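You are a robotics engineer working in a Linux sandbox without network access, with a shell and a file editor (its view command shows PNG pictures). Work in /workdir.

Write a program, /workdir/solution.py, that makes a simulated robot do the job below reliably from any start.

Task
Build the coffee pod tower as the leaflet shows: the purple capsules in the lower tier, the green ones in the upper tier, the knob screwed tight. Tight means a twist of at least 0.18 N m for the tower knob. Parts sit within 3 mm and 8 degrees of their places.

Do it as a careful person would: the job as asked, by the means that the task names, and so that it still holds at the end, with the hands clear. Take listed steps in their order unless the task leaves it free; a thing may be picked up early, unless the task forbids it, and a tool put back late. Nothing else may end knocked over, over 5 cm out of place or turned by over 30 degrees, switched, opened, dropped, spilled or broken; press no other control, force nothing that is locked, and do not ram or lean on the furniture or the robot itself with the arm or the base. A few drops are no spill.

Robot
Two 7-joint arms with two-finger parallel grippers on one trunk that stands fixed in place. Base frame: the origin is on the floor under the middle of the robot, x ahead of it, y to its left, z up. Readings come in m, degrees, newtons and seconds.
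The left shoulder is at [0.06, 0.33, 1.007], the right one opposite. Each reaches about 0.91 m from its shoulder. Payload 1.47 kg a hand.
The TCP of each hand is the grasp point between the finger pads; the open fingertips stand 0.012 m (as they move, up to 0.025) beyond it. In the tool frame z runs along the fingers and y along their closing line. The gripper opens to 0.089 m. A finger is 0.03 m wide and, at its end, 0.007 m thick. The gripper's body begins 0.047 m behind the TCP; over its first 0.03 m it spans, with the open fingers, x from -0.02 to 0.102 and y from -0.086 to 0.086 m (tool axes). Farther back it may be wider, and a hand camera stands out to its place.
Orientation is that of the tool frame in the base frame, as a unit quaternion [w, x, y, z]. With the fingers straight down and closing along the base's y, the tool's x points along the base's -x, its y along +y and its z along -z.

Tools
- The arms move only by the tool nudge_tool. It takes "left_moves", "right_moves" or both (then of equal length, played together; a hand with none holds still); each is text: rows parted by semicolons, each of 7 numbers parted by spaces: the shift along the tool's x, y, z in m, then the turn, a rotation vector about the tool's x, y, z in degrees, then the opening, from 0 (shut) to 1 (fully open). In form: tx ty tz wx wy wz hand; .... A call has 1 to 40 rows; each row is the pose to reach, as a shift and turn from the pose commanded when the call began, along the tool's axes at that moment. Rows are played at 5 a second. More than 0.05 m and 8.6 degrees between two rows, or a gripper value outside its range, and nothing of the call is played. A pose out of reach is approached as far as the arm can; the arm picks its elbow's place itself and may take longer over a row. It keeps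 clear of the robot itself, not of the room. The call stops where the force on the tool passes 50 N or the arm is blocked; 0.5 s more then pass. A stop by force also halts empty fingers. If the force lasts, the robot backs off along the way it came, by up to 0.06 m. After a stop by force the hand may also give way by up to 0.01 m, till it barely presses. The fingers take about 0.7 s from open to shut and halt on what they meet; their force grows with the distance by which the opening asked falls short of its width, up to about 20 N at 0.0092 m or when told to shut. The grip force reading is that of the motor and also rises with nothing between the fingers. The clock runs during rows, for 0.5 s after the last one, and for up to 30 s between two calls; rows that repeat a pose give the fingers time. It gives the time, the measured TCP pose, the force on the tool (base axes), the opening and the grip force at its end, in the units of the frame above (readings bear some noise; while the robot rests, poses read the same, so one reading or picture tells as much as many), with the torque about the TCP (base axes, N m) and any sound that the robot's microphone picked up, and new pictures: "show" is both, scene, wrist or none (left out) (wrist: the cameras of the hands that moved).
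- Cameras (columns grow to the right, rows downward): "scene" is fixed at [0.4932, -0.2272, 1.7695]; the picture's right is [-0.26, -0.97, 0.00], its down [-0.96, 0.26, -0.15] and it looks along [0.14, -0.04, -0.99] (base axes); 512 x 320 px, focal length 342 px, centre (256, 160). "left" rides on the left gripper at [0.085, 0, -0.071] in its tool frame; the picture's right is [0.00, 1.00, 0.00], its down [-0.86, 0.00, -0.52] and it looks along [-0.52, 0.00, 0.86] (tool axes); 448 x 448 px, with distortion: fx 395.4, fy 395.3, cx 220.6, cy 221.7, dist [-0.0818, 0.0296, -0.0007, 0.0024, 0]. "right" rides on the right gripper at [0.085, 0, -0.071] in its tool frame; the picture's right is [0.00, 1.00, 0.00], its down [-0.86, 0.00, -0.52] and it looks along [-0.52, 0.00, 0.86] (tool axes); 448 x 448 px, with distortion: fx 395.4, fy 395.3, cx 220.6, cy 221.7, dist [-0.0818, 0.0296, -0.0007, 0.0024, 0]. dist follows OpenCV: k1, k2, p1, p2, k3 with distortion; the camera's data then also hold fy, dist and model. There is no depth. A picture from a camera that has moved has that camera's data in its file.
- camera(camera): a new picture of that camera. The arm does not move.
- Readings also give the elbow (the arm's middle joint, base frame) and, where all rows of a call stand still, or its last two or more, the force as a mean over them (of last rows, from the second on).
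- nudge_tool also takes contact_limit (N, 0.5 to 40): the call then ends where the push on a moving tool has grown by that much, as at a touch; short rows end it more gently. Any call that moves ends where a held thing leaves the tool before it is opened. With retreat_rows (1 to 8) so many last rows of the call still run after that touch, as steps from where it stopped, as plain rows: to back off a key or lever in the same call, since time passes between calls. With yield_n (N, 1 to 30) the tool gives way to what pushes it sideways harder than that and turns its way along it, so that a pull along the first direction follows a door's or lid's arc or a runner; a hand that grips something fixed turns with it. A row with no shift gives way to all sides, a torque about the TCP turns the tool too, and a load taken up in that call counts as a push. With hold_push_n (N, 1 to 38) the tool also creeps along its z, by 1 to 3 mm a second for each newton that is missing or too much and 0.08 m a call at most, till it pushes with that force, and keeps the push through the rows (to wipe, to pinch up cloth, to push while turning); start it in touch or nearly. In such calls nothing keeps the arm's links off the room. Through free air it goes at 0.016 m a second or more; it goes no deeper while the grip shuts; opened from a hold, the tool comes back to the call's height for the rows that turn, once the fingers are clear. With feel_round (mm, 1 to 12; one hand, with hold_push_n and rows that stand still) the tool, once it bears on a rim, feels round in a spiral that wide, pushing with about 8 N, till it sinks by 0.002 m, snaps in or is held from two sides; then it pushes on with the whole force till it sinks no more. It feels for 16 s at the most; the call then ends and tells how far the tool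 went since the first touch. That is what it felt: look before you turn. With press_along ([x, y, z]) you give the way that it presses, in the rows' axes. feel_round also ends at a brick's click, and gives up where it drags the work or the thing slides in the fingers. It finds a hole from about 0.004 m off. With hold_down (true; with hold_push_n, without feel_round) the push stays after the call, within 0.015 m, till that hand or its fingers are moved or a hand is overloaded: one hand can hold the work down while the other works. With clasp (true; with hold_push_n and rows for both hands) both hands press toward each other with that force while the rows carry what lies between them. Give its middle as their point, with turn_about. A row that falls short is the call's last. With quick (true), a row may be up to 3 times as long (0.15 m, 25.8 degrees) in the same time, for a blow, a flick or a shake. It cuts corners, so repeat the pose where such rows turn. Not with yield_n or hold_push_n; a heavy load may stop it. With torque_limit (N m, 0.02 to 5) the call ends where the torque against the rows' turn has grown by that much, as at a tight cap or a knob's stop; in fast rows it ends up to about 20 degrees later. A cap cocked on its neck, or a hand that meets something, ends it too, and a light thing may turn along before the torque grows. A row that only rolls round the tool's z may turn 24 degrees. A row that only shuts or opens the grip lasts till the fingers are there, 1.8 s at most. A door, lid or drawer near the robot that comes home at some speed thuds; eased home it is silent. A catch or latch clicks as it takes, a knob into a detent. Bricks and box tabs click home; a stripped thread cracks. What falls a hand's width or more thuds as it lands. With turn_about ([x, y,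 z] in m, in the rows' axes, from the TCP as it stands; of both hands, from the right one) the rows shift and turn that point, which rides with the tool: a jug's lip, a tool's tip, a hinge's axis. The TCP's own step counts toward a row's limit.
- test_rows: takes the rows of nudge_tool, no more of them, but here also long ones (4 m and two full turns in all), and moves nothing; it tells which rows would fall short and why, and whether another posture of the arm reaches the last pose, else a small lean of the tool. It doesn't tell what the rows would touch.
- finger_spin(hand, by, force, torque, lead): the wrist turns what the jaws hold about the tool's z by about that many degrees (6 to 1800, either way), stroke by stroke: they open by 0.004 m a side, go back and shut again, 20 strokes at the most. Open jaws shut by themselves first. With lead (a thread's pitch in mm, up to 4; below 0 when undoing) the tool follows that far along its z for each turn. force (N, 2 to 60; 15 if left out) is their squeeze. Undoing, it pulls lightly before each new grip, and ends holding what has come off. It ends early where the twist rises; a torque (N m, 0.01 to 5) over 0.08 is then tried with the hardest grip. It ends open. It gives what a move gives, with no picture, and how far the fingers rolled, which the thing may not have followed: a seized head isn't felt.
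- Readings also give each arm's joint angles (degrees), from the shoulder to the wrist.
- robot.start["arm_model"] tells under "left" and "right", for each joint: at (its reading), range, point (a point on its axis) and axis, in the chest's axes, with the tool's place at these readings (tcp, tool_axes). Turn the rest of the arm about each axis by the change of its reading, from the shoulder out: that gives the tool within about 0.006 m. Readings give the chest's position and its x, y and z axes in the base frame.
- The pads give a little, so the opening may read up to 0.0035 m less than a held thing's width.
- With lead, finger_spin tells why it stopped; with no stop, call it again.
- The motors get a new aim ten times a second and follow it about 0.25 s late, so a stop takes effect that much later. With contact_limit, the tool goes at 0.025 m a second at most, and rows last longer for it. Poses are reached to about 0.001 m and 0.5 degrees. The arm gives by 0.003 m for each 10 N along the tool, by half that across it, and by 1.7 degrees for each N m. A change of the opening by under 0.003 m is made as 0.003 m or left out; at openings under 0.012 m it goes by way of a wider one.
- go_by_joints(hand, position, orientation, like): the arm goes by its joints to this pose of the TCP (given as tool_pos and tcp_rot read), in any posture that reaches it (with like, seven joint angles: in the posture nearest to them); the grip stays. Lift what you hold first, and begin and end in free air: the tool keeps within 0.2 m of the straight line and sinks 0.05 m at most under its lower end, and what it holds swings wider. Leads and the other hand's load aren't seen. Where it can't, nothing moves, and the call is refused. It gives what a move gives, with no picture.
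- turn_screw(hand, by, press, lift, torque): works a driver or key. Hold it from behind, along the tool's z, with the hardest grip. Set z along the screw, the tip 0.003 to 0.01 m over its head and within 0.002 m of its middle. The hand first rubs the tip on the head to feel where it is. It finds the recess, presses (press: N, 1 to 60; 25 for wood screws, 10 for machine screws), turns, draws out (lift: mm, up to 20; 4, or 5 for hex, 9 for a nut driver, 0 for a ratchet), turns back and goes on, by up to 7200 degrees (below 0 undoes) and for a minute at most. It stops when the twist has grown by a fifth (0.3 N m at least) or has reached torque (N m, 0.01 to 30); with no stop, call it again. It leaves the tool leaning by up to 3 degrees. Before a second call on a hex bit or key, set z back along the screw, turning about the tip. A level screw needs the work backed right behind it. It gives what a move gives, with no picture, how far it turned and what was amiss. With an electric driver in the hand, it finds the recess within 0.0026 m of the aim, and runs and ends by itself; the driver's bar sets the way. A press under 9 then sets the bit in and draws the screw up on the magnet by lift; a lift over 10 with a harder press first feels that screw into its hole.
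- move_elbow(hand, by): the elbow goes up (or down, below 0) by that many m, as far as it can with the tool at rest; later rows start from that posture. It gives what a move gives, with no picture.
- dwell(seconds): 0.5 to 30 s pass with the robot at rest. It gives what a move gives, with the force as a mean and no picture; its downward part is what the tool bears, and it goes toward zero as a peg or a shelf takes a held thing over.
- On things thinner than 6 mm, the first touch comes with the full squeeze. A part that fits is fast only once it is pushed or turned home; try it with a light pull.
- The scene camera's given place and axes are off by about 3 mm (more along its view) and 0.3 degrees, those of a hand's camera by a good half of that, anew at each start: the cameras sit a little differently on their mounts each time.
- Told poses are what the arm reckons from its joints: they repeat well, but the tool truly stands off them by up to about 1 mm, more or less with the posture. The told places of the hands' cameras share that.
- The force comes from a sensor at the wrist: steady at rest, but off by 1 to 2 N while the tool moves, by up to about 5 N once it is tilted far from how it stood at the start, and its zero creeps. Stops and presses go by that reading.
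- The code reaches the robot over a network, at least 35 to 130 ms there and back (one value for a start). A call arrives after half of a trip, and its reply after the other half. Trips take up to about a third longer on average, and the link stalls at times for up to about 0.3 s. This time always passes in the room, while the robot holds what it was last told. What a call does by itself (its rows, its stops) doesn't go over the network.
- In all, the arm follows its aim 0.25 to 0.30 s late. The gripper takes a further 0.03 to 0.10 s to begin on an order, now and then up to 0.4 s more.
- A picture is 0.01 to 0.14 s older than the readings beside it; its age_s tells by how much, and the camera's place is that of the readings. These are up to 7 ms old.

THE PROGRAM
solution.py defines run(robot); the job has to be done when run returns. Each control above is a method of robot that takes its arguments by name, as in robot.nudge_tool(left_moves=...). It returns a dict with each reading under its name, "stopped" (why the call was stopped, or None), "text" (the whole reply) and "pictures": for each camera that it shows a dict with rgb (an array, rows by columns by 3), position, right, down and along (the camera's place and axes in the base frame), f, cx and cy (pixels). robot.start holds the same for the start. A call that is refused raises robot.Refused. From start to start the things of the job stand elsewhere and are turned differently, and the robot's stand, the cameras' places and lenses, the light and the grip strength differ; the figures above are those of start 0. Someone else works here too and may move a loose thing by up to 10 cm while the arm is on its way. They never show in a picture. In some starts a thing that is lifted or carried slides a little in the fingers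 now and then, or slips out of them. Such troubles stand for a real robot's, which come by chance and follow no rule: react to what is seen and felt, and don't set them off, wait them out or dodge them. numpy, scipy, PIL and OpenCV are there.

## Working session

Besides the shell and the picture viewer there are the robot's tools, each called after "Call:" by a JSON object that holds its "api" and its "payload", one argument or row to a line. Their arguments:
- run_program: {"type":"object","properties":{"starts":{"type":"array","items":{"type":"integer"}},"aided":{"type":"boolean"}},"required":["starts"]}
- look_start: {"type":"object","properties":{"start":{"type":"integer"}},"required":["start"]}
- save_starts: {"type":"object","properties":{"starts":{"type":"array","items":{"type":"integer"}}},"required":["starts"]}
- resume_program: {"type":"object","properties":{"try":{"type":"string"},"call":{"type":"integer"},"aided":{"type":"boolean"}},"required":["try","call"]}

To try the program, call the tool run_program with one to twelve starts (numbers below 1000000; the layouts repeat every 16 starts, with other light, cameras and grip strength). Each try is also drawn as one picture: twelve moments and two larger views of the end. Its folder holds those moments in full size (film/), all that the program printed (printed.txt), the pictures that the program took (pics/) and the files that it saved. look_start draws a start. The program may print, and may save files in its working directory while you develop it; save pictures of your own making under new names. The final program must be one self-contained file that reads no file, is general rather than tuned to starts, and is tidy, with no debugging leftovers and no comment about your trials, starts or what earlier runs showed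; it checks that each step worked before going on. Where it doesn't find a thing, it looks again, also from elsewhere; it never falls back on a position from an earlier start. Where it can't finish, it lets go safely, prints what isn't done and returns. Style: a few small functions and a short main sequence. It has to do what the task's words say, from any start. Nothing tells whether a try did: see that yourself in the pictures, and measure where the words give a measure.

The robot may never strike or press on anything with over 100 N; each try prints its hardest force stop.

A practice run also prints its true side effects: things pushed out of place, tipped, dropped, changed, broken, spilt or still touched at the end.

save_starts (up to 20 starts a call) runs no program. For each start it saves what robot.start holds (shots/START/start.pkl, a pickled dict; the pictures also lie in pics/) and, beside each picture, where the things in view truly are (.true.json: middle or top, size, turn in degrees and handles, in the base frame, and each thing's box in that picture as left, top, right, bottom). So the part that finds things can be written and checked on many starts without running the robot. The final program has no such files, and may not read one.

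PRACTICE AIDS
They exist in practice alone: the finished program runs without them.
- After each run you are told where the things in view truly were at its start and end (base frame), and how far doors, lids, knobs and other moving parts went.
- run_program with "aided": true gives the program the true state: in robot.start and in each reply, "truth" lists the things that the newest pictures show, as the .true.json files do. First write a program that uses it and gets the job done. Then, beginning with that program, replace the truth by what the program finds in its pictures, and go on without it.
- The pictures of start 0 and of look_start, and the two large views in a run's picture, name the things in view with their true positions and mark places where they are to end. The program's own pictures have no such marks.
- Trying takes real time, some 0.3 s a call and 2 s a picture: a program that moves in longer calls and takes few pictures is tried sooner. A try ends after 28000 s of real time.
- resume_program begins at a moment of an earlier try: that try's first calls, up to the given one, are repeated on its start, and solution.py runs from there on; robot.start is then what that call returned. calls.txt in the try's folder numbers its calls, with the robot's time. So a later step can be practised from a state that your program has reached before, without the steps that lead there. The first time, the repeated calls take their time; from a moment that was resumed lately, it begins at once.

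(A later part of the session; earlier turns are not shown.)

```bash
cd /workdir; ls; wc -l src/*; cat build.sh; cat src/a_head.py src/b_hand.py
```

```text
build.sh
dev.py
e1.py
e2.py
e3.py
e4.py
e5.py
e6.py
e7.py
e8.py
e9.py
fake.py
kin.py
lg.py
lib0.py
lib1.py
lib2.py
mkexp.py
mont.py
offline.py
pics
runs
short.sh
shots
solution.py
src
src_old
start0
sub.py
t.py
t2.py
truth.py
v
viz.py
x1.py
   96 src/a_head.py
   26 src/b_hand.py
  104 src/b_parts.py
  173 src/b_sight.py
  106 src/c_arm.py
  115 src/d_scene.py
  122 src/e_plan.py
  399 src/f_job.py
   31 src/z_dev.py
 1172 total
#!/bin/sh
# dev build: with logging
cat /workdir/src/[a-y]_*.py /workdir/src/z_dev.py > /workdir/solution.py
"""Builds the coffee pod tower. Lengths are in metres, angles in degrees.

A hand pose is (x, y, z, yaw, lean): yaw is the side to which its camera stands out, and lean
swings the fingers from straight down toward that side. A part's pose is a 4 x 4 matrix whose
origin is the middle of the face that the part stands on.
"""
from copy import copy
from dataclasses import dataclass
from itertools import product

import cv2
import numpy as np
from scipy import ndimage
from scipy.spatial.transform import Rotation

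TABLE = 0.74
TRAVEL = 0.94
FULL_OPENING = 0.089
SWING = 38
UP = np.array([0.0, 0.0, 1.0])
RISE = np.array([0.0, 0.0, 1.0, 0.0, 0.0])


class Failed(Exception):
    """A step did not work."""


# ---------------------------------------------------------------- geometry

def rotation(vector):
    vector = np.radians(vector)
    return Rotation.from_rotvec(vector.reshape(-1, 3)).as_matrix().reshape(*vector.shape, 3)


def rotation_vector(matrix):
    vector = Rotation.from_matrix(matrix.reshape(-1, 3, 3)).as_rotvec(degrees=True)
    return vector.reshape(matrix.shape[:-1])


def frame(position=(0, 0, 0), turn=(0, 0, 0)):
    position, turn = np.broadcast_arrays(position, turn)
    pose = np.zeros((*position.shape[:-1], 4, 4))
    pose[..., :3, :3], pose[..., :3, 3], pose[..., 3, 3] = rotation(turn), position, 1
    return pose


def moved(pose, points):
    return points @ np.swapaxes(pose[..., :3, :3], -1, -2) + pose[..., None, :3, 3]


def tool_frame(hand):
    hand = np.asarray(hand, float)
    return (frame(hand[..., :3], hand[..., 3:4] * UP) @ frame(turn=(180, 0, 0))
            @ frame(turn=hand[..., 4:5] * (0, 1, 0)))


def hand_pose(tool, near_yaw):
    yaw = near_yaw + wrap(heading(tool[..., :3, 1]) + 90 - near_yaw)
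    lean = np.where(abs(tool[..., 2, 1]) < 0.15, np.degrees(np.arctan2(tool[..., 2, 0], -tool[..., 2, 2])), 180)
    return np.concatenate([tool[..., :3, 3], np.stack([yaw, lean], -1)], -1)


def changes(x=0, y=0, z=0, pitch=0, yaw=0):
    """Frames for all combinations of these shifts and turns."""
    grid = np.array(list(product(*map(np.atleast_1d, (x, y, z, 0, pitch, yaw)))), float)
    return frame(grid[:, :3], grid[:, 3:])


def unit(vector):
    return vector / (np.linalg.norm(vector, axis=-1, keepdims=True) + 1e-12)


def heading(vector):
    return np.degrees(np.arctan2(vector[..., 1], vector[..., 0]))


def wrap(angle, period=360):
    return (angle + period / 2) % period - period / 2


def distance(a, b):
    return np.linalg.norm(a[..., :2, 3] - b[..., :2, 3], axis=-1)


def steps(start, corners, stride=0.04, turn=8.0):
    """Hand poses along straight lines through the corners."""
    path = []
    for end in corners:
        change = end - start
        count = max(np.linalg.norm(change[..., :3], axis=-1).max() / stride,
                    np.linalg.norm(change[..., 3:], axis=-1).max() / turn)
        if count > 1e-6:
            path += [start + change * k / np.ceil(count) for k in range(1, int(np.ceil(count)) + 1)]
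        start = end
    return path


def fingertip(width):
    """How far the fingertips stand beyond the TCP."""
    return np.interp(width, (0.03, 0.05, 0.062, 0.089), (0.025, 0.023, 0.0207, 0.013))


def hand_boxes(width):
    """The hand at an opening, as boxes in the tool's frame; the first six are its fingers."""
    gap, tip, knuckle = width * 500, fingertip(width) * 1000, 54 + width * 370
    fingers = [((-15, 15), (gap, gap + 7), (tip - 12, tip)), ((-15, 15), (gap, gap + 11), (tip - 30, tip - 12)),
               ((-15, 15), (gap, gap + 24), (tip - 60, tip - 30))]
    boxes = [(x, np.multiply(y, side), z) for x, y, z in fingers for side in (-1, 1)]
    boxes += [((-16, 16), (-knuckle, knuckle), (-80, -45)), ((-22, 22), (-52, 52), (-80, -45)),
              ((-38, 38), (-52, 52), (-180, -80)), ((-58, -34), (-18, 18), (-120, -80)),
              ((70, 112), (-17, 17), (-102, -61)), ((37, 75), (-10, 10), (-125, -90))]
    return [box("", *sides)[1] for sides in boxes]


def hand_points(width):
    """Points all over the hand's surface."""
    points = []
    for corners in hand_boxes(width):
        low, high = corners.min(axis=0), corners.max(axis=0)
        grid = np.stack(np.meshgrid(*map(np.linspace, low, high, ((high - low) / 0.009).astype(int) + 2)), -1)
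        points.append(grid[((grid == low) | (grid == high)).any(axis=-1)])
    return np.vstack(points)
```

```bash
cd /workdir; cat src/b_parts.py src/b_sight.py
```

```text
# ---------------------------------------------------------------- the things, as convex solids

# The colour step from outside a solid to inside it; a step of zero stands for any change.
STEPS = {"dark": (-0.6, -0.6, -0.6), "light": (0.6, 0.6, 0.6), "rim": (-0.6, -0.6, -0.6),
         "body": (0, 0, 0), "face": (0, 0, 0), "hole": (0, 0, 0), "metal": (0, 0, 0)}


def lathe(tone, *rings, at=(0, 0), sides=32):
    """A solid from (half width, height) rings, in millimetres."""
    angles = (np.arange(sides) + 0.5) * 2 * np.pi / sides
    circle = np.c_[np.cos(angles), np.sin(angles)] * (np.sqrt(2) if sides == 4 else 1.003)
    return tone, np.vstack([np.c_[circle * radius + at, np.full(sides, z)] for radius, z in rings]) / 1000


def box(tone, x, y, z, turn=0):
    corners = np.stack(np.meshgrid(x, y, z), -1).reshape(-1, 3) / 1000
    return tone, corners @ rotation(turn * UP).T


CUPS = 52.7 * np.array([(1, 1), (-1, 1), (-1, -1), (1, -1)]) / np.sqrt(2)
CAPSULE = [lathe("body", (17.5, 0), (22, 43)), lathe("face", (25, 45)),
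           lathe("light", (21.6, 45)), lathe("dark", (20.2, 45))]


@dataclass(eq=False)
class Kind:
    name: str
    solids: list
    colour: str           # the layer of a picture in which it stands out ...
    pattern: list         # ... as these flat solids, each with its value
    level: float          # ... at this height over the table
    turns: tuple = (0,)   # turns of the pattern to try
    guesses: tuple = (0,)  # further turns from which to fit the outline
    width: float = 0.0    # between the fingers
    hold: float = 0.0     # where on its axis they hold it
    lying: tuple = ()     # on its side: the height of its origin and the rise of its axis

    @property
    def height(self):
        return max(corners[:, 2].max() for _, corners in self.solids)

    @property
    def radius(self):
        return max(np.hypot(*corners.T[:2]).max() for _, corners in self.solids)

    @property
    def on_side(self):
        return frame((-0.7 * self.height, 0, self.lying[0]), (0, 90 - self.lying[1], 0))


BASE = Kind("base", [lathe("body", (58, 0), (58, 13.5)), lathe("face", (58, 13.5)),
                     *[lathe("metal", (5, low), (5, high), sides=4) for low, high in ((13.5, 44), (44, 76), (76, 104))],
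                     lathe("light", (5, 104), (3.3, 106.3), sides=4),
                     lathe("metal", (4.1, 106.3), (4.1, 115.3), (3.2, 117.5)), lathe("light", (3.2, 117.5))],
            "red", [lathe(0, (68, 0)), lathe(1, (58, 0))], 0.014)
TIER = Kind("tier", [*[box("dark", (-40, 40), (-6, 6), (0, 6), turn) for turn in (45, 135)],
                     *[lathe("dark", (23.6, 0), (24.2, 16), at=cup) for cup in CUPS],
                     *[lathe("rim", (21, 16), at=cup) for cup in CUPS],
                     lathe("dark", (11, 0), (11, 30)), lathe("face", (10.8, 30)), lathe("hole", (5.4, 30), sides=4)],
            "grey", [lathe(0, (80, 0)), lathe(-1, (14, 0)), *[lathe(-1, (23, 0), at=cup) for cup in CUPS]], 0.012,
            tuple(range(0, 90, 10)), (0,), 0.022, 0.027)
SPACER = Kind("spacer", [lathe("metal", (11, 0), (11, 32)), lathe("face", (11, 32)), lathe("hole", (5.5, 32), sides=4)],
              "blue", [lathe(0, (24, 0)), lathe(-1, (12, 0))], 0.022, (0,), (0, 30, 60), 0.022, 0.032, (0.011, 0))
KNOB = Kind("knob", [lathe("metal", (8.3, 0), (8.3, 22.6)), lathe("body", (9.3, 22.6), (14.3, 27), (14.3, 39), (12, 43)),
                     lathe("face", (12, 43))],
            "brown", [lathe(0, (26, 0)), lathe(1, (13, 0))], 0.022, (0,), (0,), 0.030, 0.035, (0.015, 0))
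PURPLE, GREEN = (Kind(f"{colour} capsule", CAPSULE, colour, [lathe(0, (35, 0)), lathe(1, (25, 0))], 0.040,
                      (0,), (0,), 0.050, 0.041, (0.0173, 9.5)) for colour in ("purple", "green"))
LEAFLET = Kind("leaflet", [("light", np.array([(z * 0.7 + back, y, z) for y in (-0.21, 0.21) for back in (0, 0.003)
                                               for z in (low, low + 0.0265)])) for low in np.arange(10) * 0.0265],
               "red", [box(0, (-12, 12), (-250, 250), 0), box(1, (0, 12), (-210, 210), 0)], 0.004, tuple(range(-30, 31, 2)))
FEEDER = Kind("label feeder", [box("dark", (-23, 95), (-60, 60), (0, 75)), box("light", (-47, 47), (-47, 47), (75,))],
              "red", [box(0, (-54, 102), (-66, 66), 0), box(-1, (-23, 95), (-60, 60), 0), box(1, (-47, 47), (-47, 47), 0)],
              0.075, tuple(range(0, 360, 10)), (0, 90, 180, 270))

# By its number in the order of building: each part, the part that it rests on (the base is 0), and where on that (mm).
PLAN = dict(enumerate([(TIER, 0, (0, 0, 14)), *[(PURPLE, 1, (*cup, 3)) for cup in CUPS], (SPACER, 1, (0, 0, 30)),
                       (TIER, 6, (0, 0, 32)), *[(GREEN, 7, (*cup, 3)) for cup in CUPS], (KNOB, 7, (0, 0, 39))], 1))
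UPPER_TIER, LAST = 7, 12


@dataclass(eq=False)
class Thing:
    kind: Kind
    pose: np.ndarray
    support: float = 0.0  # the share of its outline that the pictures bear out

    @property
    def solids(self):
        return [(tone, moved(self.pose, corners)) for tone, corners in self.kind.solids]

    @property
    def middle(self):
        return frame(self.pose[:3, 3] + self.pose[:3, 2] * self.kind.height / 2)

    @property
    def stands(self):
        return self.pose[2, 2] > 0.7

    @property
    def lies(self):
        return abs(self.pose[2, 2]) < 0.7


# ---------------------------------------------------------------- seeing

CELL = 0.002
MAP_CORNER, MAP_SHAPE = np.array([0.1, -0.8]), (550, 750)


def cells(points):
    """Places on the table map, as (column, row)."""
    return ((points[..., :2] - MAP_CORNER) / CELL)[..., ::-1]


def paint(canvas, pixels, value):
    hull = cv2.convexHull(np.round(pixels * 16).astype(np.int32))
    return cv2.fillConvexPoly(canvas, hull, float(value), shift=4)


class View:
    """A new picture from a hand's camera, freed of distortion."""

    def __init__(self, arm):
        picture = arm.robot.camera(camera=arm.side)["pictures"][arm.side]
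        self.arm, self.tool, self.gap = arm, arm.tool, arm.width / 2
        self.told = np.eye(4)
        self.told[:3] = np.array([picture[key] for key in ("right", "down", "along", "position")]).T
        self.lens = np.array([[picture["f"], 0, picture["cx"]], [0, picture["fy"], picture["cy"]], [0, 0, 1]])
        rgb = cv2.undistort(picture["rgb"].astype(np.float32), self.lens, np.array(picture["dist"]))
        self.rgb = cv2.GaussianBlur(rgb, (0, 0), 0.8)
        self.free = np.ones(rgb.shape[:2], np.uint8)
        for corners in hand_boxes(arm.width)[:6]:
            paint(self.free, self.project(moved(self.tool, corners)), 0)
        self.free = cv2.erode(self.free, np.ones((7, 7)), borderValue=0)
        self.hidden = []

    @property
    def camera(self):
        return self.told @ self.arm.mount

    def project(self, points, motion=np.eye(4), slip=np.eye(4)):
        pixels = moved(np.linalg.inv(self.camera @ slip) @ motion, points) @ self.lens.T
        return pixels[..., :2] / np.maximum(pixels[..., 2:], 0.01)

    def layer(self, colour):
        red, green, blue = np.log(self.rgb + 25).transpose(2, 0, 1)
        if colour in ("red", "grey"):
            light = red if colour == "red" else green
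            return light - np.median(light[self.free > 0])
        tints = {"purple": np.minimum(red, blue) - green, "green": green - np.maximum(red, blue),
                 "brown": np.minimum(red - green, (red - blue) / 2), "blue": (blue - red) / 2}
        return np.clip(tints[colour], 0, 0.25) * 3


def table_map(views, colour, level):
    """The mean of the views' layers, laid on a level plane; and where any of them shows it."""
    total, count = np.zeros((2, *MAP_SHAPE), np.float32)
    plane = np.array([[0, CELL, MAP_CORNER[0]], [CELL, 0, MAP_CORNER[1]], [0, 0, TABLE + level], [0, 0, 1]])
    for view in views:
        warp = view.lens @ (np.linalg.inv(view.camera) @ plane)[:3]
        seen = cv2.warpPerspective(np.dstack([view.layer(colour) * view.free, view.free]), warp, MAP_SHAPE[::-1],
                                   flags=cv2.INTER_LINEAR | cv2.WARP_INVERSE_MAP)
        total += seen[..., 0]
        count += seen[..., 1]
    return total / np.maximum(count, 1), count > 0


def outline(view, solids):
    """Points on the visible edges of the solids, with their normals in the picture and their colour steps."""
    edges, hulls = [], []
    for index, (tone, corners) in enumerate(sorted(solids, key=lambda s: round(s[1][:, 2].mean(), 6)) + view.hidden):
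        pixels = view.project(corners)
        first = cv2.convexHull(pixels.astype(np.float32), returnPoints=False)[:, 0]
        second = np.roll(first, -1)
        sides = pixels[second] - pixels[first]
        normals = unit(sides[:, ::-1] * (1, -1))
        hulls.append((index, tone, pixels[first], normals))
        if index < len(solids):
            ends = np.r_[0, np.cumsum(np.linalg.norm(sides, axis=1))]
            side, share = np.divmod(np.interp(np.arange(1, ends[-1], max(3, ends[-1] / 150)), ends, range(len(ends))), 1)
            side = side.astype(int)
            points = corners[first[side]] + (corners[second[side]] - corners[first[side]]) * share[:, None]
            edges.append((points, normals[side], np.full(len(side), index), np.full(len(side), tone, "U8")))
    points, normals, owners, tones = map(np.concatenate, zip(*edges))
    pixels = view.project(points)
    inside = ((pixels > 6) & (pixels < np.array(view.free.shape[::-1]) - 7)).all(axis=1)
    between = abs(moved(np.linalg.inv(view.tool), points)[:, 1]) < view.gap + 0.002
    keep = inside & (between | (view.free[tuple((pixels * inside[:, None]).astype(int).T[::-1])] > 0))
    for index, tone, corners, outward in hulls:
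        depth = (pixels @ outward.T - (corners * outward).sum(axis=1)).max(axis=1)
        keep &= (depth > 0.7) | (owners == index) | ((owners > index) & (tones != tone))
    return points[keep], normals[keep], np.array([STEPS[tone] for tone in tones[keep]]).reshape(-1, 3)


def find_edges(view, pixels, normals, steps, reach):
    """How far along each normal the picture has such an edge, and how strong that is."""
    offsets = np.arange(-reach - 1, reach + 1.1, 0.5)
    places = (pixels[:, None] + normals[:, None] * offsets[:, None]).astype(np.float32)
    profile = cv2.remap(view.rgb, places, None, cv2.INTER_LINEAR, borderMode=cv2.BORDER_REPLICATE)
    change, offsets = (profile[:, :-4] - profile[:, 4:]) / 2, offsets[2:-2]
    strength = np.where(steps.any(axis=1)[:, None], (change * steps[:, None]).sum(-1), np.linalg.norm(change, axis=-1))
    peaks = (strength >= np.roll(strength, 1, 1)) & (strength >= np.roll(strength, -1, 1)) & (abs(offsets) < reach)
    best = (peaks * np.sqrt(np.maximum(strength, 0)) * (1 - 0.6 * (offsets / reach) ** 2)).argmax(axis=1)
    before, peak, after = (strength[np.arange(len(best)), (best + k) % len(offsets)] for k in (-1, 0, 1))
    shift = 0.25 * (after - before) / np.maximum(2 * peak - before - after, 1e-3)
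    return offsets[best] + np.clip(shift, -0.25, 0.25), np.clip(peak / 3 - 0.5, 0, 1) * (best > 0)


def fit(views, things, pivot, spread, reaches=(10, 7, 5, 3, 3), mount_spread=(0,) * 6):
    """Shifts and turns the things together till their outlines lie on the pictures' edges.

    spread is the expected error along and about the pivot's axes. With mount_spread, the camera's
    place on its hand is corrected too.
    """
    spread, change = np.r_[spread, mount_spread], np.zeros(12)
    solids = [solid for thing in things for solid in thing.solids]
    for reach in reaches:
        trials = (change + np.vstack([np.zeros(12), np.eye(12) / 100])) * spread
        nudges = frame(trials[:, 6:9], trials[:, 9:])
        motions = pivot @ frame(trials[:, :3], trials[:, 3:6]) @ np.linalg.inv(pivot)
        found = [(np.zeros((1, 12)), [0], [0])]
        for view in views:
            seen_as = view.camera @ np.linalg.inv(view.camera @ nudges[0]) @ motions[0]
            points, normals, steps = outline(view, [(tone, moved(seen_as, corners)) for tone, corners in solids])
            if len(points) > 10:
                pixels = view.project(moved(np.linalg.inv(seen_as), points), motions, nudges)
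                found.append((((pixels[1:] - pixels[0]) * normals).sum(-1).T * 100,
                              *find_edges(view, pixels[0], normals, steps, reach)))
        slopes, misses, weights = map(np.concatenate, zip(*found))
        step = np.zeros(12)
        for _ in range(4):
            left = misses - slopes @ step
            weighted = slopes.T * weights / (1 + (3 * left / reach) ** 2) ** 2 * min(1, 100 / len(weights))
            step = np.linalg.solve(weighted @ slopes + np.eye(12), weighted @ misses - change)
        change += step
    change *= spread
    views[0].arm.mount = views[0].arm.mount @ frame(change[6:9], change[9:])
    motion = pivot @ frame(change[:3], change[3:6]) @ np.linalg.inv(pivot)
    support = (weights * np.exp(-(left / 1.5) ** 2)).sum() / max(len(weights), 40)
    return [Thing(thing.kind, motion @ thing.pose, support) for thing in things]


def search(views, things, pivot, starts, spread=(0.01, 0.01, 0, 0, 0, 20), enough=1.0, **options):
    """The best fit of the things, begun from each of these changes about the pivot till one is good enough."""
    fits = []
    for start in pivot @ starts:
        guess = [Thing(thing.kind, start @ np.linalg.inv(pivot) @ thing.pose) for thing in things]
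        fits.append(fit(views, guess, start, spread, **options))
        if fits[-1][0].support > enough:
            break
    return max(fits, key=lambda fitted: fitted[0].support)


def candidates(views, kind, allowed=True):
    """The places, with a turn, where the table map looks most like the kind's pattern."""
    layer, seen = table_map(views, kind.colour, kind.level)
    layer += 0.04 * (-1.0) ** np.add.outer(*map(np.arange, MAP_SHAPE)).astype(np.float32)
    scores = []
    for turn in kind.turns:
        shapes = [(value, (corners @ rotation(turn * UP).T)[:, 1::-1] / CELL) for value, corners in kind.pattern]
        half = int(abs(shapes[0][1]).max()) + 1
        pattern, mask = np.zeros((2, 2 * half + 1, 2 * half + 1), np.float32)
        for value, pixels in shapes:
            paint(pattern, pixels + half, value)
            paint(mask, pixels + half, 1)
        mask /= mask.sum()
        pattern = (pattern - (pattern * mask).sum()) * mask
        variance = cv2.filter2D(layer ** 2, -1, mask) - cv2.filter2D(layer, -1, mask) ** 2
        scores.append(cv2.filter2D(layer, -1, pattern) / np.sqrt(variance * (pattern ** 2 / (mask + 1e-9)).sum()) * seen)
    score = np.max(scores, axis=0) * allowed
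    peaks = np.argwhere((score == ndimage.maximum_filter(score, 21)) & (score > 0.3))
    peaks = sorted(map(tuple, peaks), key=lambda peak: -score[peak])
    return [(score[peak], frame((*(MAP_CORNER + np.array(peak) * CELL), TABLE),
                                UP * kind.turns[np.argmax([each[peak] for each in scores])])) for peak in peaks]
```

```bash
cd /workdir; cat src/c_arm.py src/d_scene.py
```

```text
# ---------------------------------------------------------------- the arms

class Arm:
    def __init__(self, robot, side):
        self.robot, self.side = robot, side
        self.outward = 1 if side == "left" else -1
        self.model = {key: np.array(value) for key, value in robot.start["arm_model"][side].items()}
        self.chest = np.array(robot.start["chest position"])
        self.shoulder = self.chest + self.model["point"][0]
        self.mount = np.eye(4)  # the correction of the camera's told place
        self.held = None        # the part in the fingers, with its pose in the tool's frame
        self.grasp = None       # the hand pose in which it was taken
        self.read(robot.start)
        self.opening = self.width

    def read(self, reply):
        w, x, y, z = reply[f"{self.side}_tcp_rot"]
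        self.tool = frame(reply[f"{self.side}_tool_pos"], Rotation.from_quat([x, y, z, w]).as_rotvec(degrees=True))
        self.width = reply[f"{self.side}_width"]
        self.push, self.twist = reply[f"{self.side}_wrist_force"][2], reply[f"{self.side}_ft_torque"][2]
        self.joints = np.array(reply[f"{self.side}_joint angles"])
        self.hand = hand_pose(self.tool, heading(self.tool[:3, 3] - self.shoulder) + self.outward * self.joints[6])
        return reply

    @property
    def grips(self):
        return self.width > self.opening + 0.002

    def call(self, control, **arguments):
        return self.read(getattr(self.robot, control)(**arguments))

    def nudge(self, rows, **options):
        """Plays shifts and turns in the tool's axes; tells why it was stopped, if it was."""
        rows = np.c_[rows, np.full(len(rows), self.opening / FULL_OPENING)]
        text = "; ".join(" ".join(f"{value:.5f}" for value in row) for row in rows)
        return self.call("nudge_tool", **{f"{self.side}_moves": text}, **options)["stopped"]

    def play(self, path, **options):
        shifts = np.linalg.inv(self.tool) @ tool_frame(path)
        return self.nudge(np.c_[shifts[:, :3, 3], rotation_vector(shifts[:, :3, :3])], **options)

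    def roll(self, turns, depth=0.0, **options):
        return self.nudge([(0, 0, depth, 0, 0, turn) for turn in turns], **options)

    def move(self, *corners, stride=0.04):
        """Goes through free air, in stretches over which the elbow stays swung inward."""
        path = np.array(steps(self.hand, corners, stride) + [corners[-1]])
        while len(path):
            swing, _, drop = self.elbow(self.links(self.joints)[1])
            if swing > 0 and abs(swing - SWING) > 10 and abs(drop) > 0.01:
                self.call("move_elbow", hand=self.side, by=-float(drop))
            swings = self.elbow(self.links(self.predict(self.joints, path[:40]))[1])[0]
            fine = (abs(swings - SWING) < 20) | (swing <= 0)
            fine &= abs(path[:40, 3:] - self.hand[3:]).sum(axis=1) < 165
            count = max(int(np.cumprod(fine).sum()), min(2, len(path)))
            stopped = self.play(path[:count])
            if stopped or np.linalg.norm((self.hand - path[count - 1]) / (0.008, 0.008, 0.008, 4, 4)) > 1:
                raise Failed(stopped or f"the {self.side} hand fell short of its pose")
            path = path[count:]

    def grip(self, opening):
        self.opening = min(opening, FULL_OPENING)
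        self.roll([0])

    def links(self, joints):
        """The tool's frame, and a point on each joint's axis with that axis."""
        turned = frame(np.broadcast_to(self.chest, (*joints.shape[:-1], 3)))
        points, axes = [], []
        for k, (point, axis) in enumerate(zip(self.model["point"], self.model["axis"])):
            points.append(turned[..., :3, :3] @ point + turned[..., :3, 3])
            axes.append(turned[..., :3, :3] @ axis)
            turn = (joints[..., k:k + 1] - self.model["at"][k]) * axis
            turned = turned @ frame(point, turn) @ frame(-point)
        tool = turned @ frame(self.model["tcp"], rotation_vector(self.model["tool_axes"].T))
        return tool, np.stack(points, -2), np.stack(axes, -2)

    def elbow(self, points):
        """The elbow's swing toward the robot's middle, its shift per radian, and its drop to SWING."""
        shoulder, elbow, wrist = points[..., 0, :], points[..., 3, :], points[..., 4, :]
        axis = unit(wrist - shoulder)
        inward = unit(np.cross(axis, UP)) * self.outward
        upward = unit(UP - axis * axis[..., 2:])
        across, above = (((elbow - shoulder) * way).sum(-1) for way in (inward, upward))
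        drop = upward[..., 2] * (above - np.hypot(across, above) * np.cos(np.radians(SWING)))
        return np.degrees(np.arctan2(across, above)), inward * above[..., None] - upward * across[..., None], drop

    def predict(self, joints, path, keep_swing=False):
        """The joint angles along a path: the arm makes the least joint motion that gets there."""
        history = []
        for hand in path:
            tool, points, axes = self.links(joints)
            goal = tool_frame(hand)
            turn = rotation_vector(goal[..., :3, :3] @ np.swapaxes(tool[..., :3, :3], -1, -2))
            error = np.concatenate([goal[..., :3, 3] - tool[..., :3, 3], np.radians(turn)], -1)
            effect = np.concatenate([np.cross(axes, tool[..., None, :3, 3] - points), axes], -1)
            if keep_swing:
                swing, shift, _ = self.elbow(points)
                along = (np.cross(axes, points[..., 3:4, :] - points) * unit(shift)[..., None, :]).sum(-1)
                effect = np.concatenate([effect, (along * (np.arange(7) < 3))[..., None]], -1)
                missing = np.radians(SWING - swing) * np.linalg.norm(shift, axis=-1)
                error = np.concatenate([error, missing[..., None] / 2], -1)
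            square = np.swapaxes(effect, -1, -2) @ effect + 1e-4 * np.eye(effect.shape[-1])
            joints = joints + np.degrees(effect @ np.linalg.solve(square, error[..., None]))[..., 0]
            history.append(joints)
        return np.array(history)


# ---------------------------------------------------------------- what stands where

YAWS = changes(yaw=range(0, 360, 10))


def heights(things):
    """The table map of how high the things reach."""
    field = np.full(MAP_SHAPE, TABLE, np.float32)
    for _, corners in sorted((solid for thing in things for solid in thing.solids), key=lambda s: s[1][:, 2].max()):
        paint(field, cells(corners), corners[:, 2].max())
    return field


def grown(field, margin):
    return cv2.dilate(field, cv2.getStructuringElement(cv2.MORPH_ELLIPSE, (2 * round(margin / CELL) + 1,) * 2))


def look_up(field, points):
    column, row = np.moveaxis(np.round(cells(points)).astype(int), -1, 0)
    return field[row.clip(0, MAP_SHAPE[0] - 1), column.clip(0, MAP_SHAPE[1] - 1)]


def settle(views, kind, place):
    """The thing that the views show near a place: standing if it may be, else on its side or its head."""
    thing, = search(views, [Thing(kind, place)], place, changes(yaw=kind.guesses))
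    if kind.lying and (kind is KNOB or thing.support < 0.55):
        for rest, starts in (kind.on_side, YAWS[::3]), (frame(UP * kind.height, (0, 180, 0)), YAWS[:1]):
            fallen, = search(views, [Thing(kind, place @ rest)], place, starts)
            if fallen.support > thing.support + 0.1:
                thing = fallen
    return thing


def find(views, kind, count, known):
    """The things of a kind that the views bear out best, away from those that are known."""
    allowed = grown(heights(known), 0.008) < TABLE + 0.001
    found = [(likeness, settle(views, kind, place)) for likeness, place in candidates(views, kind, allowed)[:count + 3]]
    found.sort(key=lambda each: -each[0] - each[1].support)
    return [thing for likeness, thing in found[:count] if likeness > 0.45 and thing.support > 0.3]


def find_wall(views):
    """The y at which the table's top ends on the right."""
    layer = table_map(views, "blue", 0)[0] - table_map(views, "brown", 0)[0]
    near, far = np.round((np.array([0.45, 0.8]) - MAP_CORNER[0]) / CELL).astype(int)
    profile = np.median(layer[near:far, :MAP_SHAPE[1] // 3], axis=0)
    return MAP_CORNER[1] + CELL * ndimage.gaussian_filter1d(profile, 3, order=1).argmax() + 0.01


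class Scene:
    """What the robot knows of the table."""

    def __init__(self):
        self.wall = -0.45
        self.fixtures, self.loose = [], []
        self.tower = {}  # the base and the parts that are in their places, by their numbers
        self.area = np.zeros(MAP_SHAPE, np.uint8)

    @property
    def things(self):
        return [*self.fixtures, *self.loose, *self.tower.values()]

    @property
    def missing(self):
        return [number for number in PLAN if number not in self.tower]

    def heights(self, without=None):
        field = heights([thing for thing in self.things if thing is not without])
        field[:, :round((self.wall - MAP_CORNER[1]) / CELL)] = 2.0
        return field

    def take_stock(self, views):
        """Finds the leaflet, the label feeder and the parts that are not accounted for."""
        self.fixtures = []
        for view in views:
            view.hidden = [solid for thing in self.things for solid in thing.solids]
        for kind in (LEAFLET, FEEDER):
            self.fixtures += find(views, kind, 1, self.things)
        for kind in (TIER, PURPLE, GREEN, KNOB, SPACER):
            wanted = sum(step[0] is kind for step in PLAN.values()) - sum(thing.kind is kind for thing in self.things)
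            if wanted > 0:
                self.loose += find(views, kind, wanted, self.things)
        if not self.area.any():
            paint(self.area, cells(np.array([thing.pose[:3, 3] for thing in (self.tower[0], *self.loose)])), 1)

    def seats(self, number):
        """The poses that a part may take on the tower."""
        kind, carrier, place = PLAN[number]
        seat = self.tower[carrier].pose @ frame(np.array(place) / 1000)
        if kind in (TIER, SPACER):
            seat[:3, :3] = self.tower[0].pose[:3, :3]
            return seat @ YAWS[::9]
        return seat @ YAWS

    def finished(self):
        """The scene as it will be when the tower is complete."""
        future = copy(self)
        for number in self.missing:
            future.tower = {**future.tower, number: Thing(PLAN[number][0], future.seats(number)[0])}
        return future

    def free_spots(self, part, arms):
        """A few roomy places between the parts, easy for these arms to reach."""
        room = ndimage.distance_transform_edt(self.heights(part) < TABLE + 0.001) * CELL
        places = MAP_CORNER + np.stack(np.indices(MAP_SHAPE), -1) * CELL
        merit = np.minimum(room, ndimage.distance_transform_edt(self.area) * CELL + 0.05) * self.area
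        for arm in arms:
            merit *= abs(np.linalg.norm(places - arm.shoulder[:2], axis=-1) - 0.52) < 0.14
        spots = []
        while len(spots) < 4 and merit.max() > part.kind.radius + 0.008:
            spots.append(places[np.unravel_index(merit.argmax(), MAP_SHAPE)])
            merit *= np.linalg.norm(places - spots[-1], axis=-1) > 0.04
        return np.c_[np.reshape(spots, (-1, 2)), np.full(len(spots), TABLE)]
```

```bash
cd /workdir; cat src/e_plan.py
```

```text
# ---------------------------------------------------------------- choosing how to hold things

CLEARANCE = 0.014

# Ways to take a part, as lists of the hand's turn from the part's heading, its lean and its shift along the tool's x.
FROM_ABOVE = list(product(range(0, 360, 10), range(-20, 41, 10), [0]))
PLUMB = list(product(range(0, 360, 10), [0], [0]))
TIPPING = [*product([0], (-35, -30), [0]), *product([180], (45, 50, 55, 60, 65), [0])]
ACROSS = list(product((0, 180), range(-30, 51, 10), [0]))
ENDWISE = list(product((75, 90, 105, 255, 270, 285), range(-30, 51, 10), (-0.006, 0, 0.006)))


def above(hand, z=TRAVEL):
    return hand + RISE * (z - hand[..., 2:3])


def route(arm, scene, goal):
    """The corners of a way to above the goal; the hand turns only where it has room to."""
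    def roomy(hand):
        away = hand[..., :2] - arm.shoulder[:2]
        place = arm.shoulder[:2] + unit(away) * np.linalg.norm(away, axis=-1, keepdims=True).clip(0.40, 0.64)
        place = np.maximum(place, (0, scene.wall + 0.19))
        ahead = heading(place - arm.shoulder[:2])[..., None]
        return np.concatenate([place, hand[..., 2:3], hand[..., 3:4].clip(ahead - 140, ahead + 140), hand[..., 4:].clip(-15, 15)], -1)

    start = above(arm.hand, max(arm.hand[2], TRAVEL))
    return [start, roomy(start), roomy(goal), goal]


def travel(arm, scene, goal):
    corners = route(arm, scene, goal)
    arm.move(*(corners[::3] if (abs(goal - arm.hand)[3:] < 12).all() else corners))


def rate_room(hands, width, field):
    """How far the hand stays from everything: 0 where it touches, 1 where it has ample room."""
    points = moved(tool_frame(hands), hand_points(width))
    guards = [grown(field + (field > TABLE + 0.001) * margin / 2, margin) for margin in (0.002, 0.004, 0.008, 0.012, 0.02)]
    return (points[..., 2:] > look_up(np.dstack(guards), points) + 0.001).all(axis=1).mean(axis=1)


def rate_posture(arm, scene, hands, field):
    """How far the arm stays from its limits and from the room on its way to the hand poses, from 0 to 1."""
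    joints, slack, guard = np.broadcast_to(arm.joints, (len(hands), 7)), [], grown(field, 0.08)
    start, (low, high) = np.broadcast_to(arm.hand, hands.shape), arm.model["range"].T
    for goal in (*route(arm, scene, above(hands))[2:], hands):
        joints, start = arm.predict(joints, steps(start, [goal], 0.08, 20) + [goal] * 2, True)[-1], goal
        tool, links, _ = arm.links(joints)
        elbow, wrist = links[:, 3], links[:, 4]
        slack += [2 - np.linalg.norm(tool[:, :3, 3] - goal[:, :3], axis=-1) / 0.002,
                  (np.minimum(joints - low, high - joints).min(axis=-1) - 12) / 25,
                  (joints[:, 3] - 35) / 20, (155 - joints[:, 3]) / 10, (joints[:, 5] - 22) / 20,
                  (elbow[:, 1] - scene.wall - 0.11) / 0.04, (wrist[:, 1] - scene.wall - 0.10) / 0.04,
                  (wrist[:, 2] - look_up(guard, wrist) - 0.08) / 0.03]
    return np.min(slack, axis=0).clip(0, 1)


def rate(arm, scene, hands, width, part=None):
    """The merit of hand poses for taking a part of that width or setting it down; 0 rules a pose out."""
    _, first, same = np.unique(np.round(hands.reshape(-1, 5) / (0.002, 0.002, 0.002, 5, 5)), True, True, axis=0)
    unlike, field = hands.reshape(-1, 5)[first], scene.heights(without=part)
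    merit = 1.0 * (abs(unlike[:, 4]) < 66)
    if merit.any():
        merit[merit > 0] = rate_room(unlike[merit > 0], width + CLEARANCE, field)
    if merit.any():
        merit[merit > 0] = np.minimum(merit[merit > 0], rate_posture(arm, scene, unlike[merit > 0], field))
    return merit[same].reshape(hands.shape[:-1])


def hands_for(arm, tools):
    return hand_pose(tools, heading(tools[..., :3, 3] - arm.shoulder))


def span(part, way):
    return part.kind.height if way is ENDWISE else part.kind.width


def grasps(arm, part, way):
    """The hand poses that have the part between the fingers."""
    axis, width = part.pose[:3, 2], span(part, way)
    centre = part.pose[:3, 3] + axis * (width / 2 if way is ENDWISE else part.kind.hold)
    yaw = heading(part.pose[:3, 1]) - 90
    tools = (tool_frame([(*centre, yaw + turn, lean) for turn, lean, _ in way])
             @ frame([(shift, 0, 0.010 - fingertip(width)) for _, _, shift in way]))
    lowest = moved(tools, hand_boxes(width)[0])[..., 2].min(axis=-1)
    return hands_for(arm, frame(UP * np.maximum(TABLE + 0.003 - lowest, 0)[:, None]) @ tools)


def choose_grasp(arm, scene, part, way, goals):
    """The best hand pose for taking the part to one of the goals, or None."""
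    hands, (turns, leans, shifts) = grasps(arm, part, way), np.array(way).T
    merit = rate(arm, scene, hands, span(part, way), part)
    effort = abs(leans) / 150 + abs(hands[:, 3] - arm.hand[3]) / 1500 + abs(shifts) * 20 + part.lies * abs(wrap(turns, 90)) / 80
    hands, effort, merit = hands[merit > 0], effort[merit > 0, None], merit[merit > 0, None]
    if not len(hands):
        return None
    ends = hands_for(arm, goals @ np.linalg.inv(part.pose) @ tool_frame(hands)[:, None])
    end_merit = rate(arm, scene, ends, span(part, way), part)
    score = np.minimum(merit, end_merit) + (merit + end_merit) / 10 - effort - abs(ends[..., 3] - hands[:, 3:4]) / 1500
    return hands[np.where(end_merit > 0, score, -9).max(axis=1).argmax()] if end_merit.any() else None


def choose_goal(arm, scene, goals):
    """The index of the goal to which the held part is best brought."""
    hands = hands_for(arm, goals @ np.linalg.inv(arm.held.pose))
    merit = rate(arm, scene, hands, arm.width)
    if not merit.any():
        raise Failed(f"the hand has no room to set the {arm.held.kind.name} down")
    return np.where(merit > 0, merit - abs(hands[:, 3] - arm.hand[3]) / 1000, -9).argmax()


def easy_goals(arms, scene, part, rest, way):
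    """Poses like rest, at free spots within the arms' reach, from which the first arm can well take the part that way."""
    spots = scene.free_spots(part, arms)
    if not len(spots):
        raise Failed(f"there is no free place for the {part.kind.name}")
    goals = (frame(spots)[:, None] @ YAWS[::2] @ frame((*-rest[:2, 3], -TABLE)) @ rest).reshape(-1, 4, 4)
    hands = np.array([grasps(arms[0], Thing(part.kind, goal), way) for goal in goals])
    merit = rate(arms[0], scene.finished(), hands, part.kind.width, part).max(axis=1)
    return goals[merit >= 0.7 * merit.max()]
```

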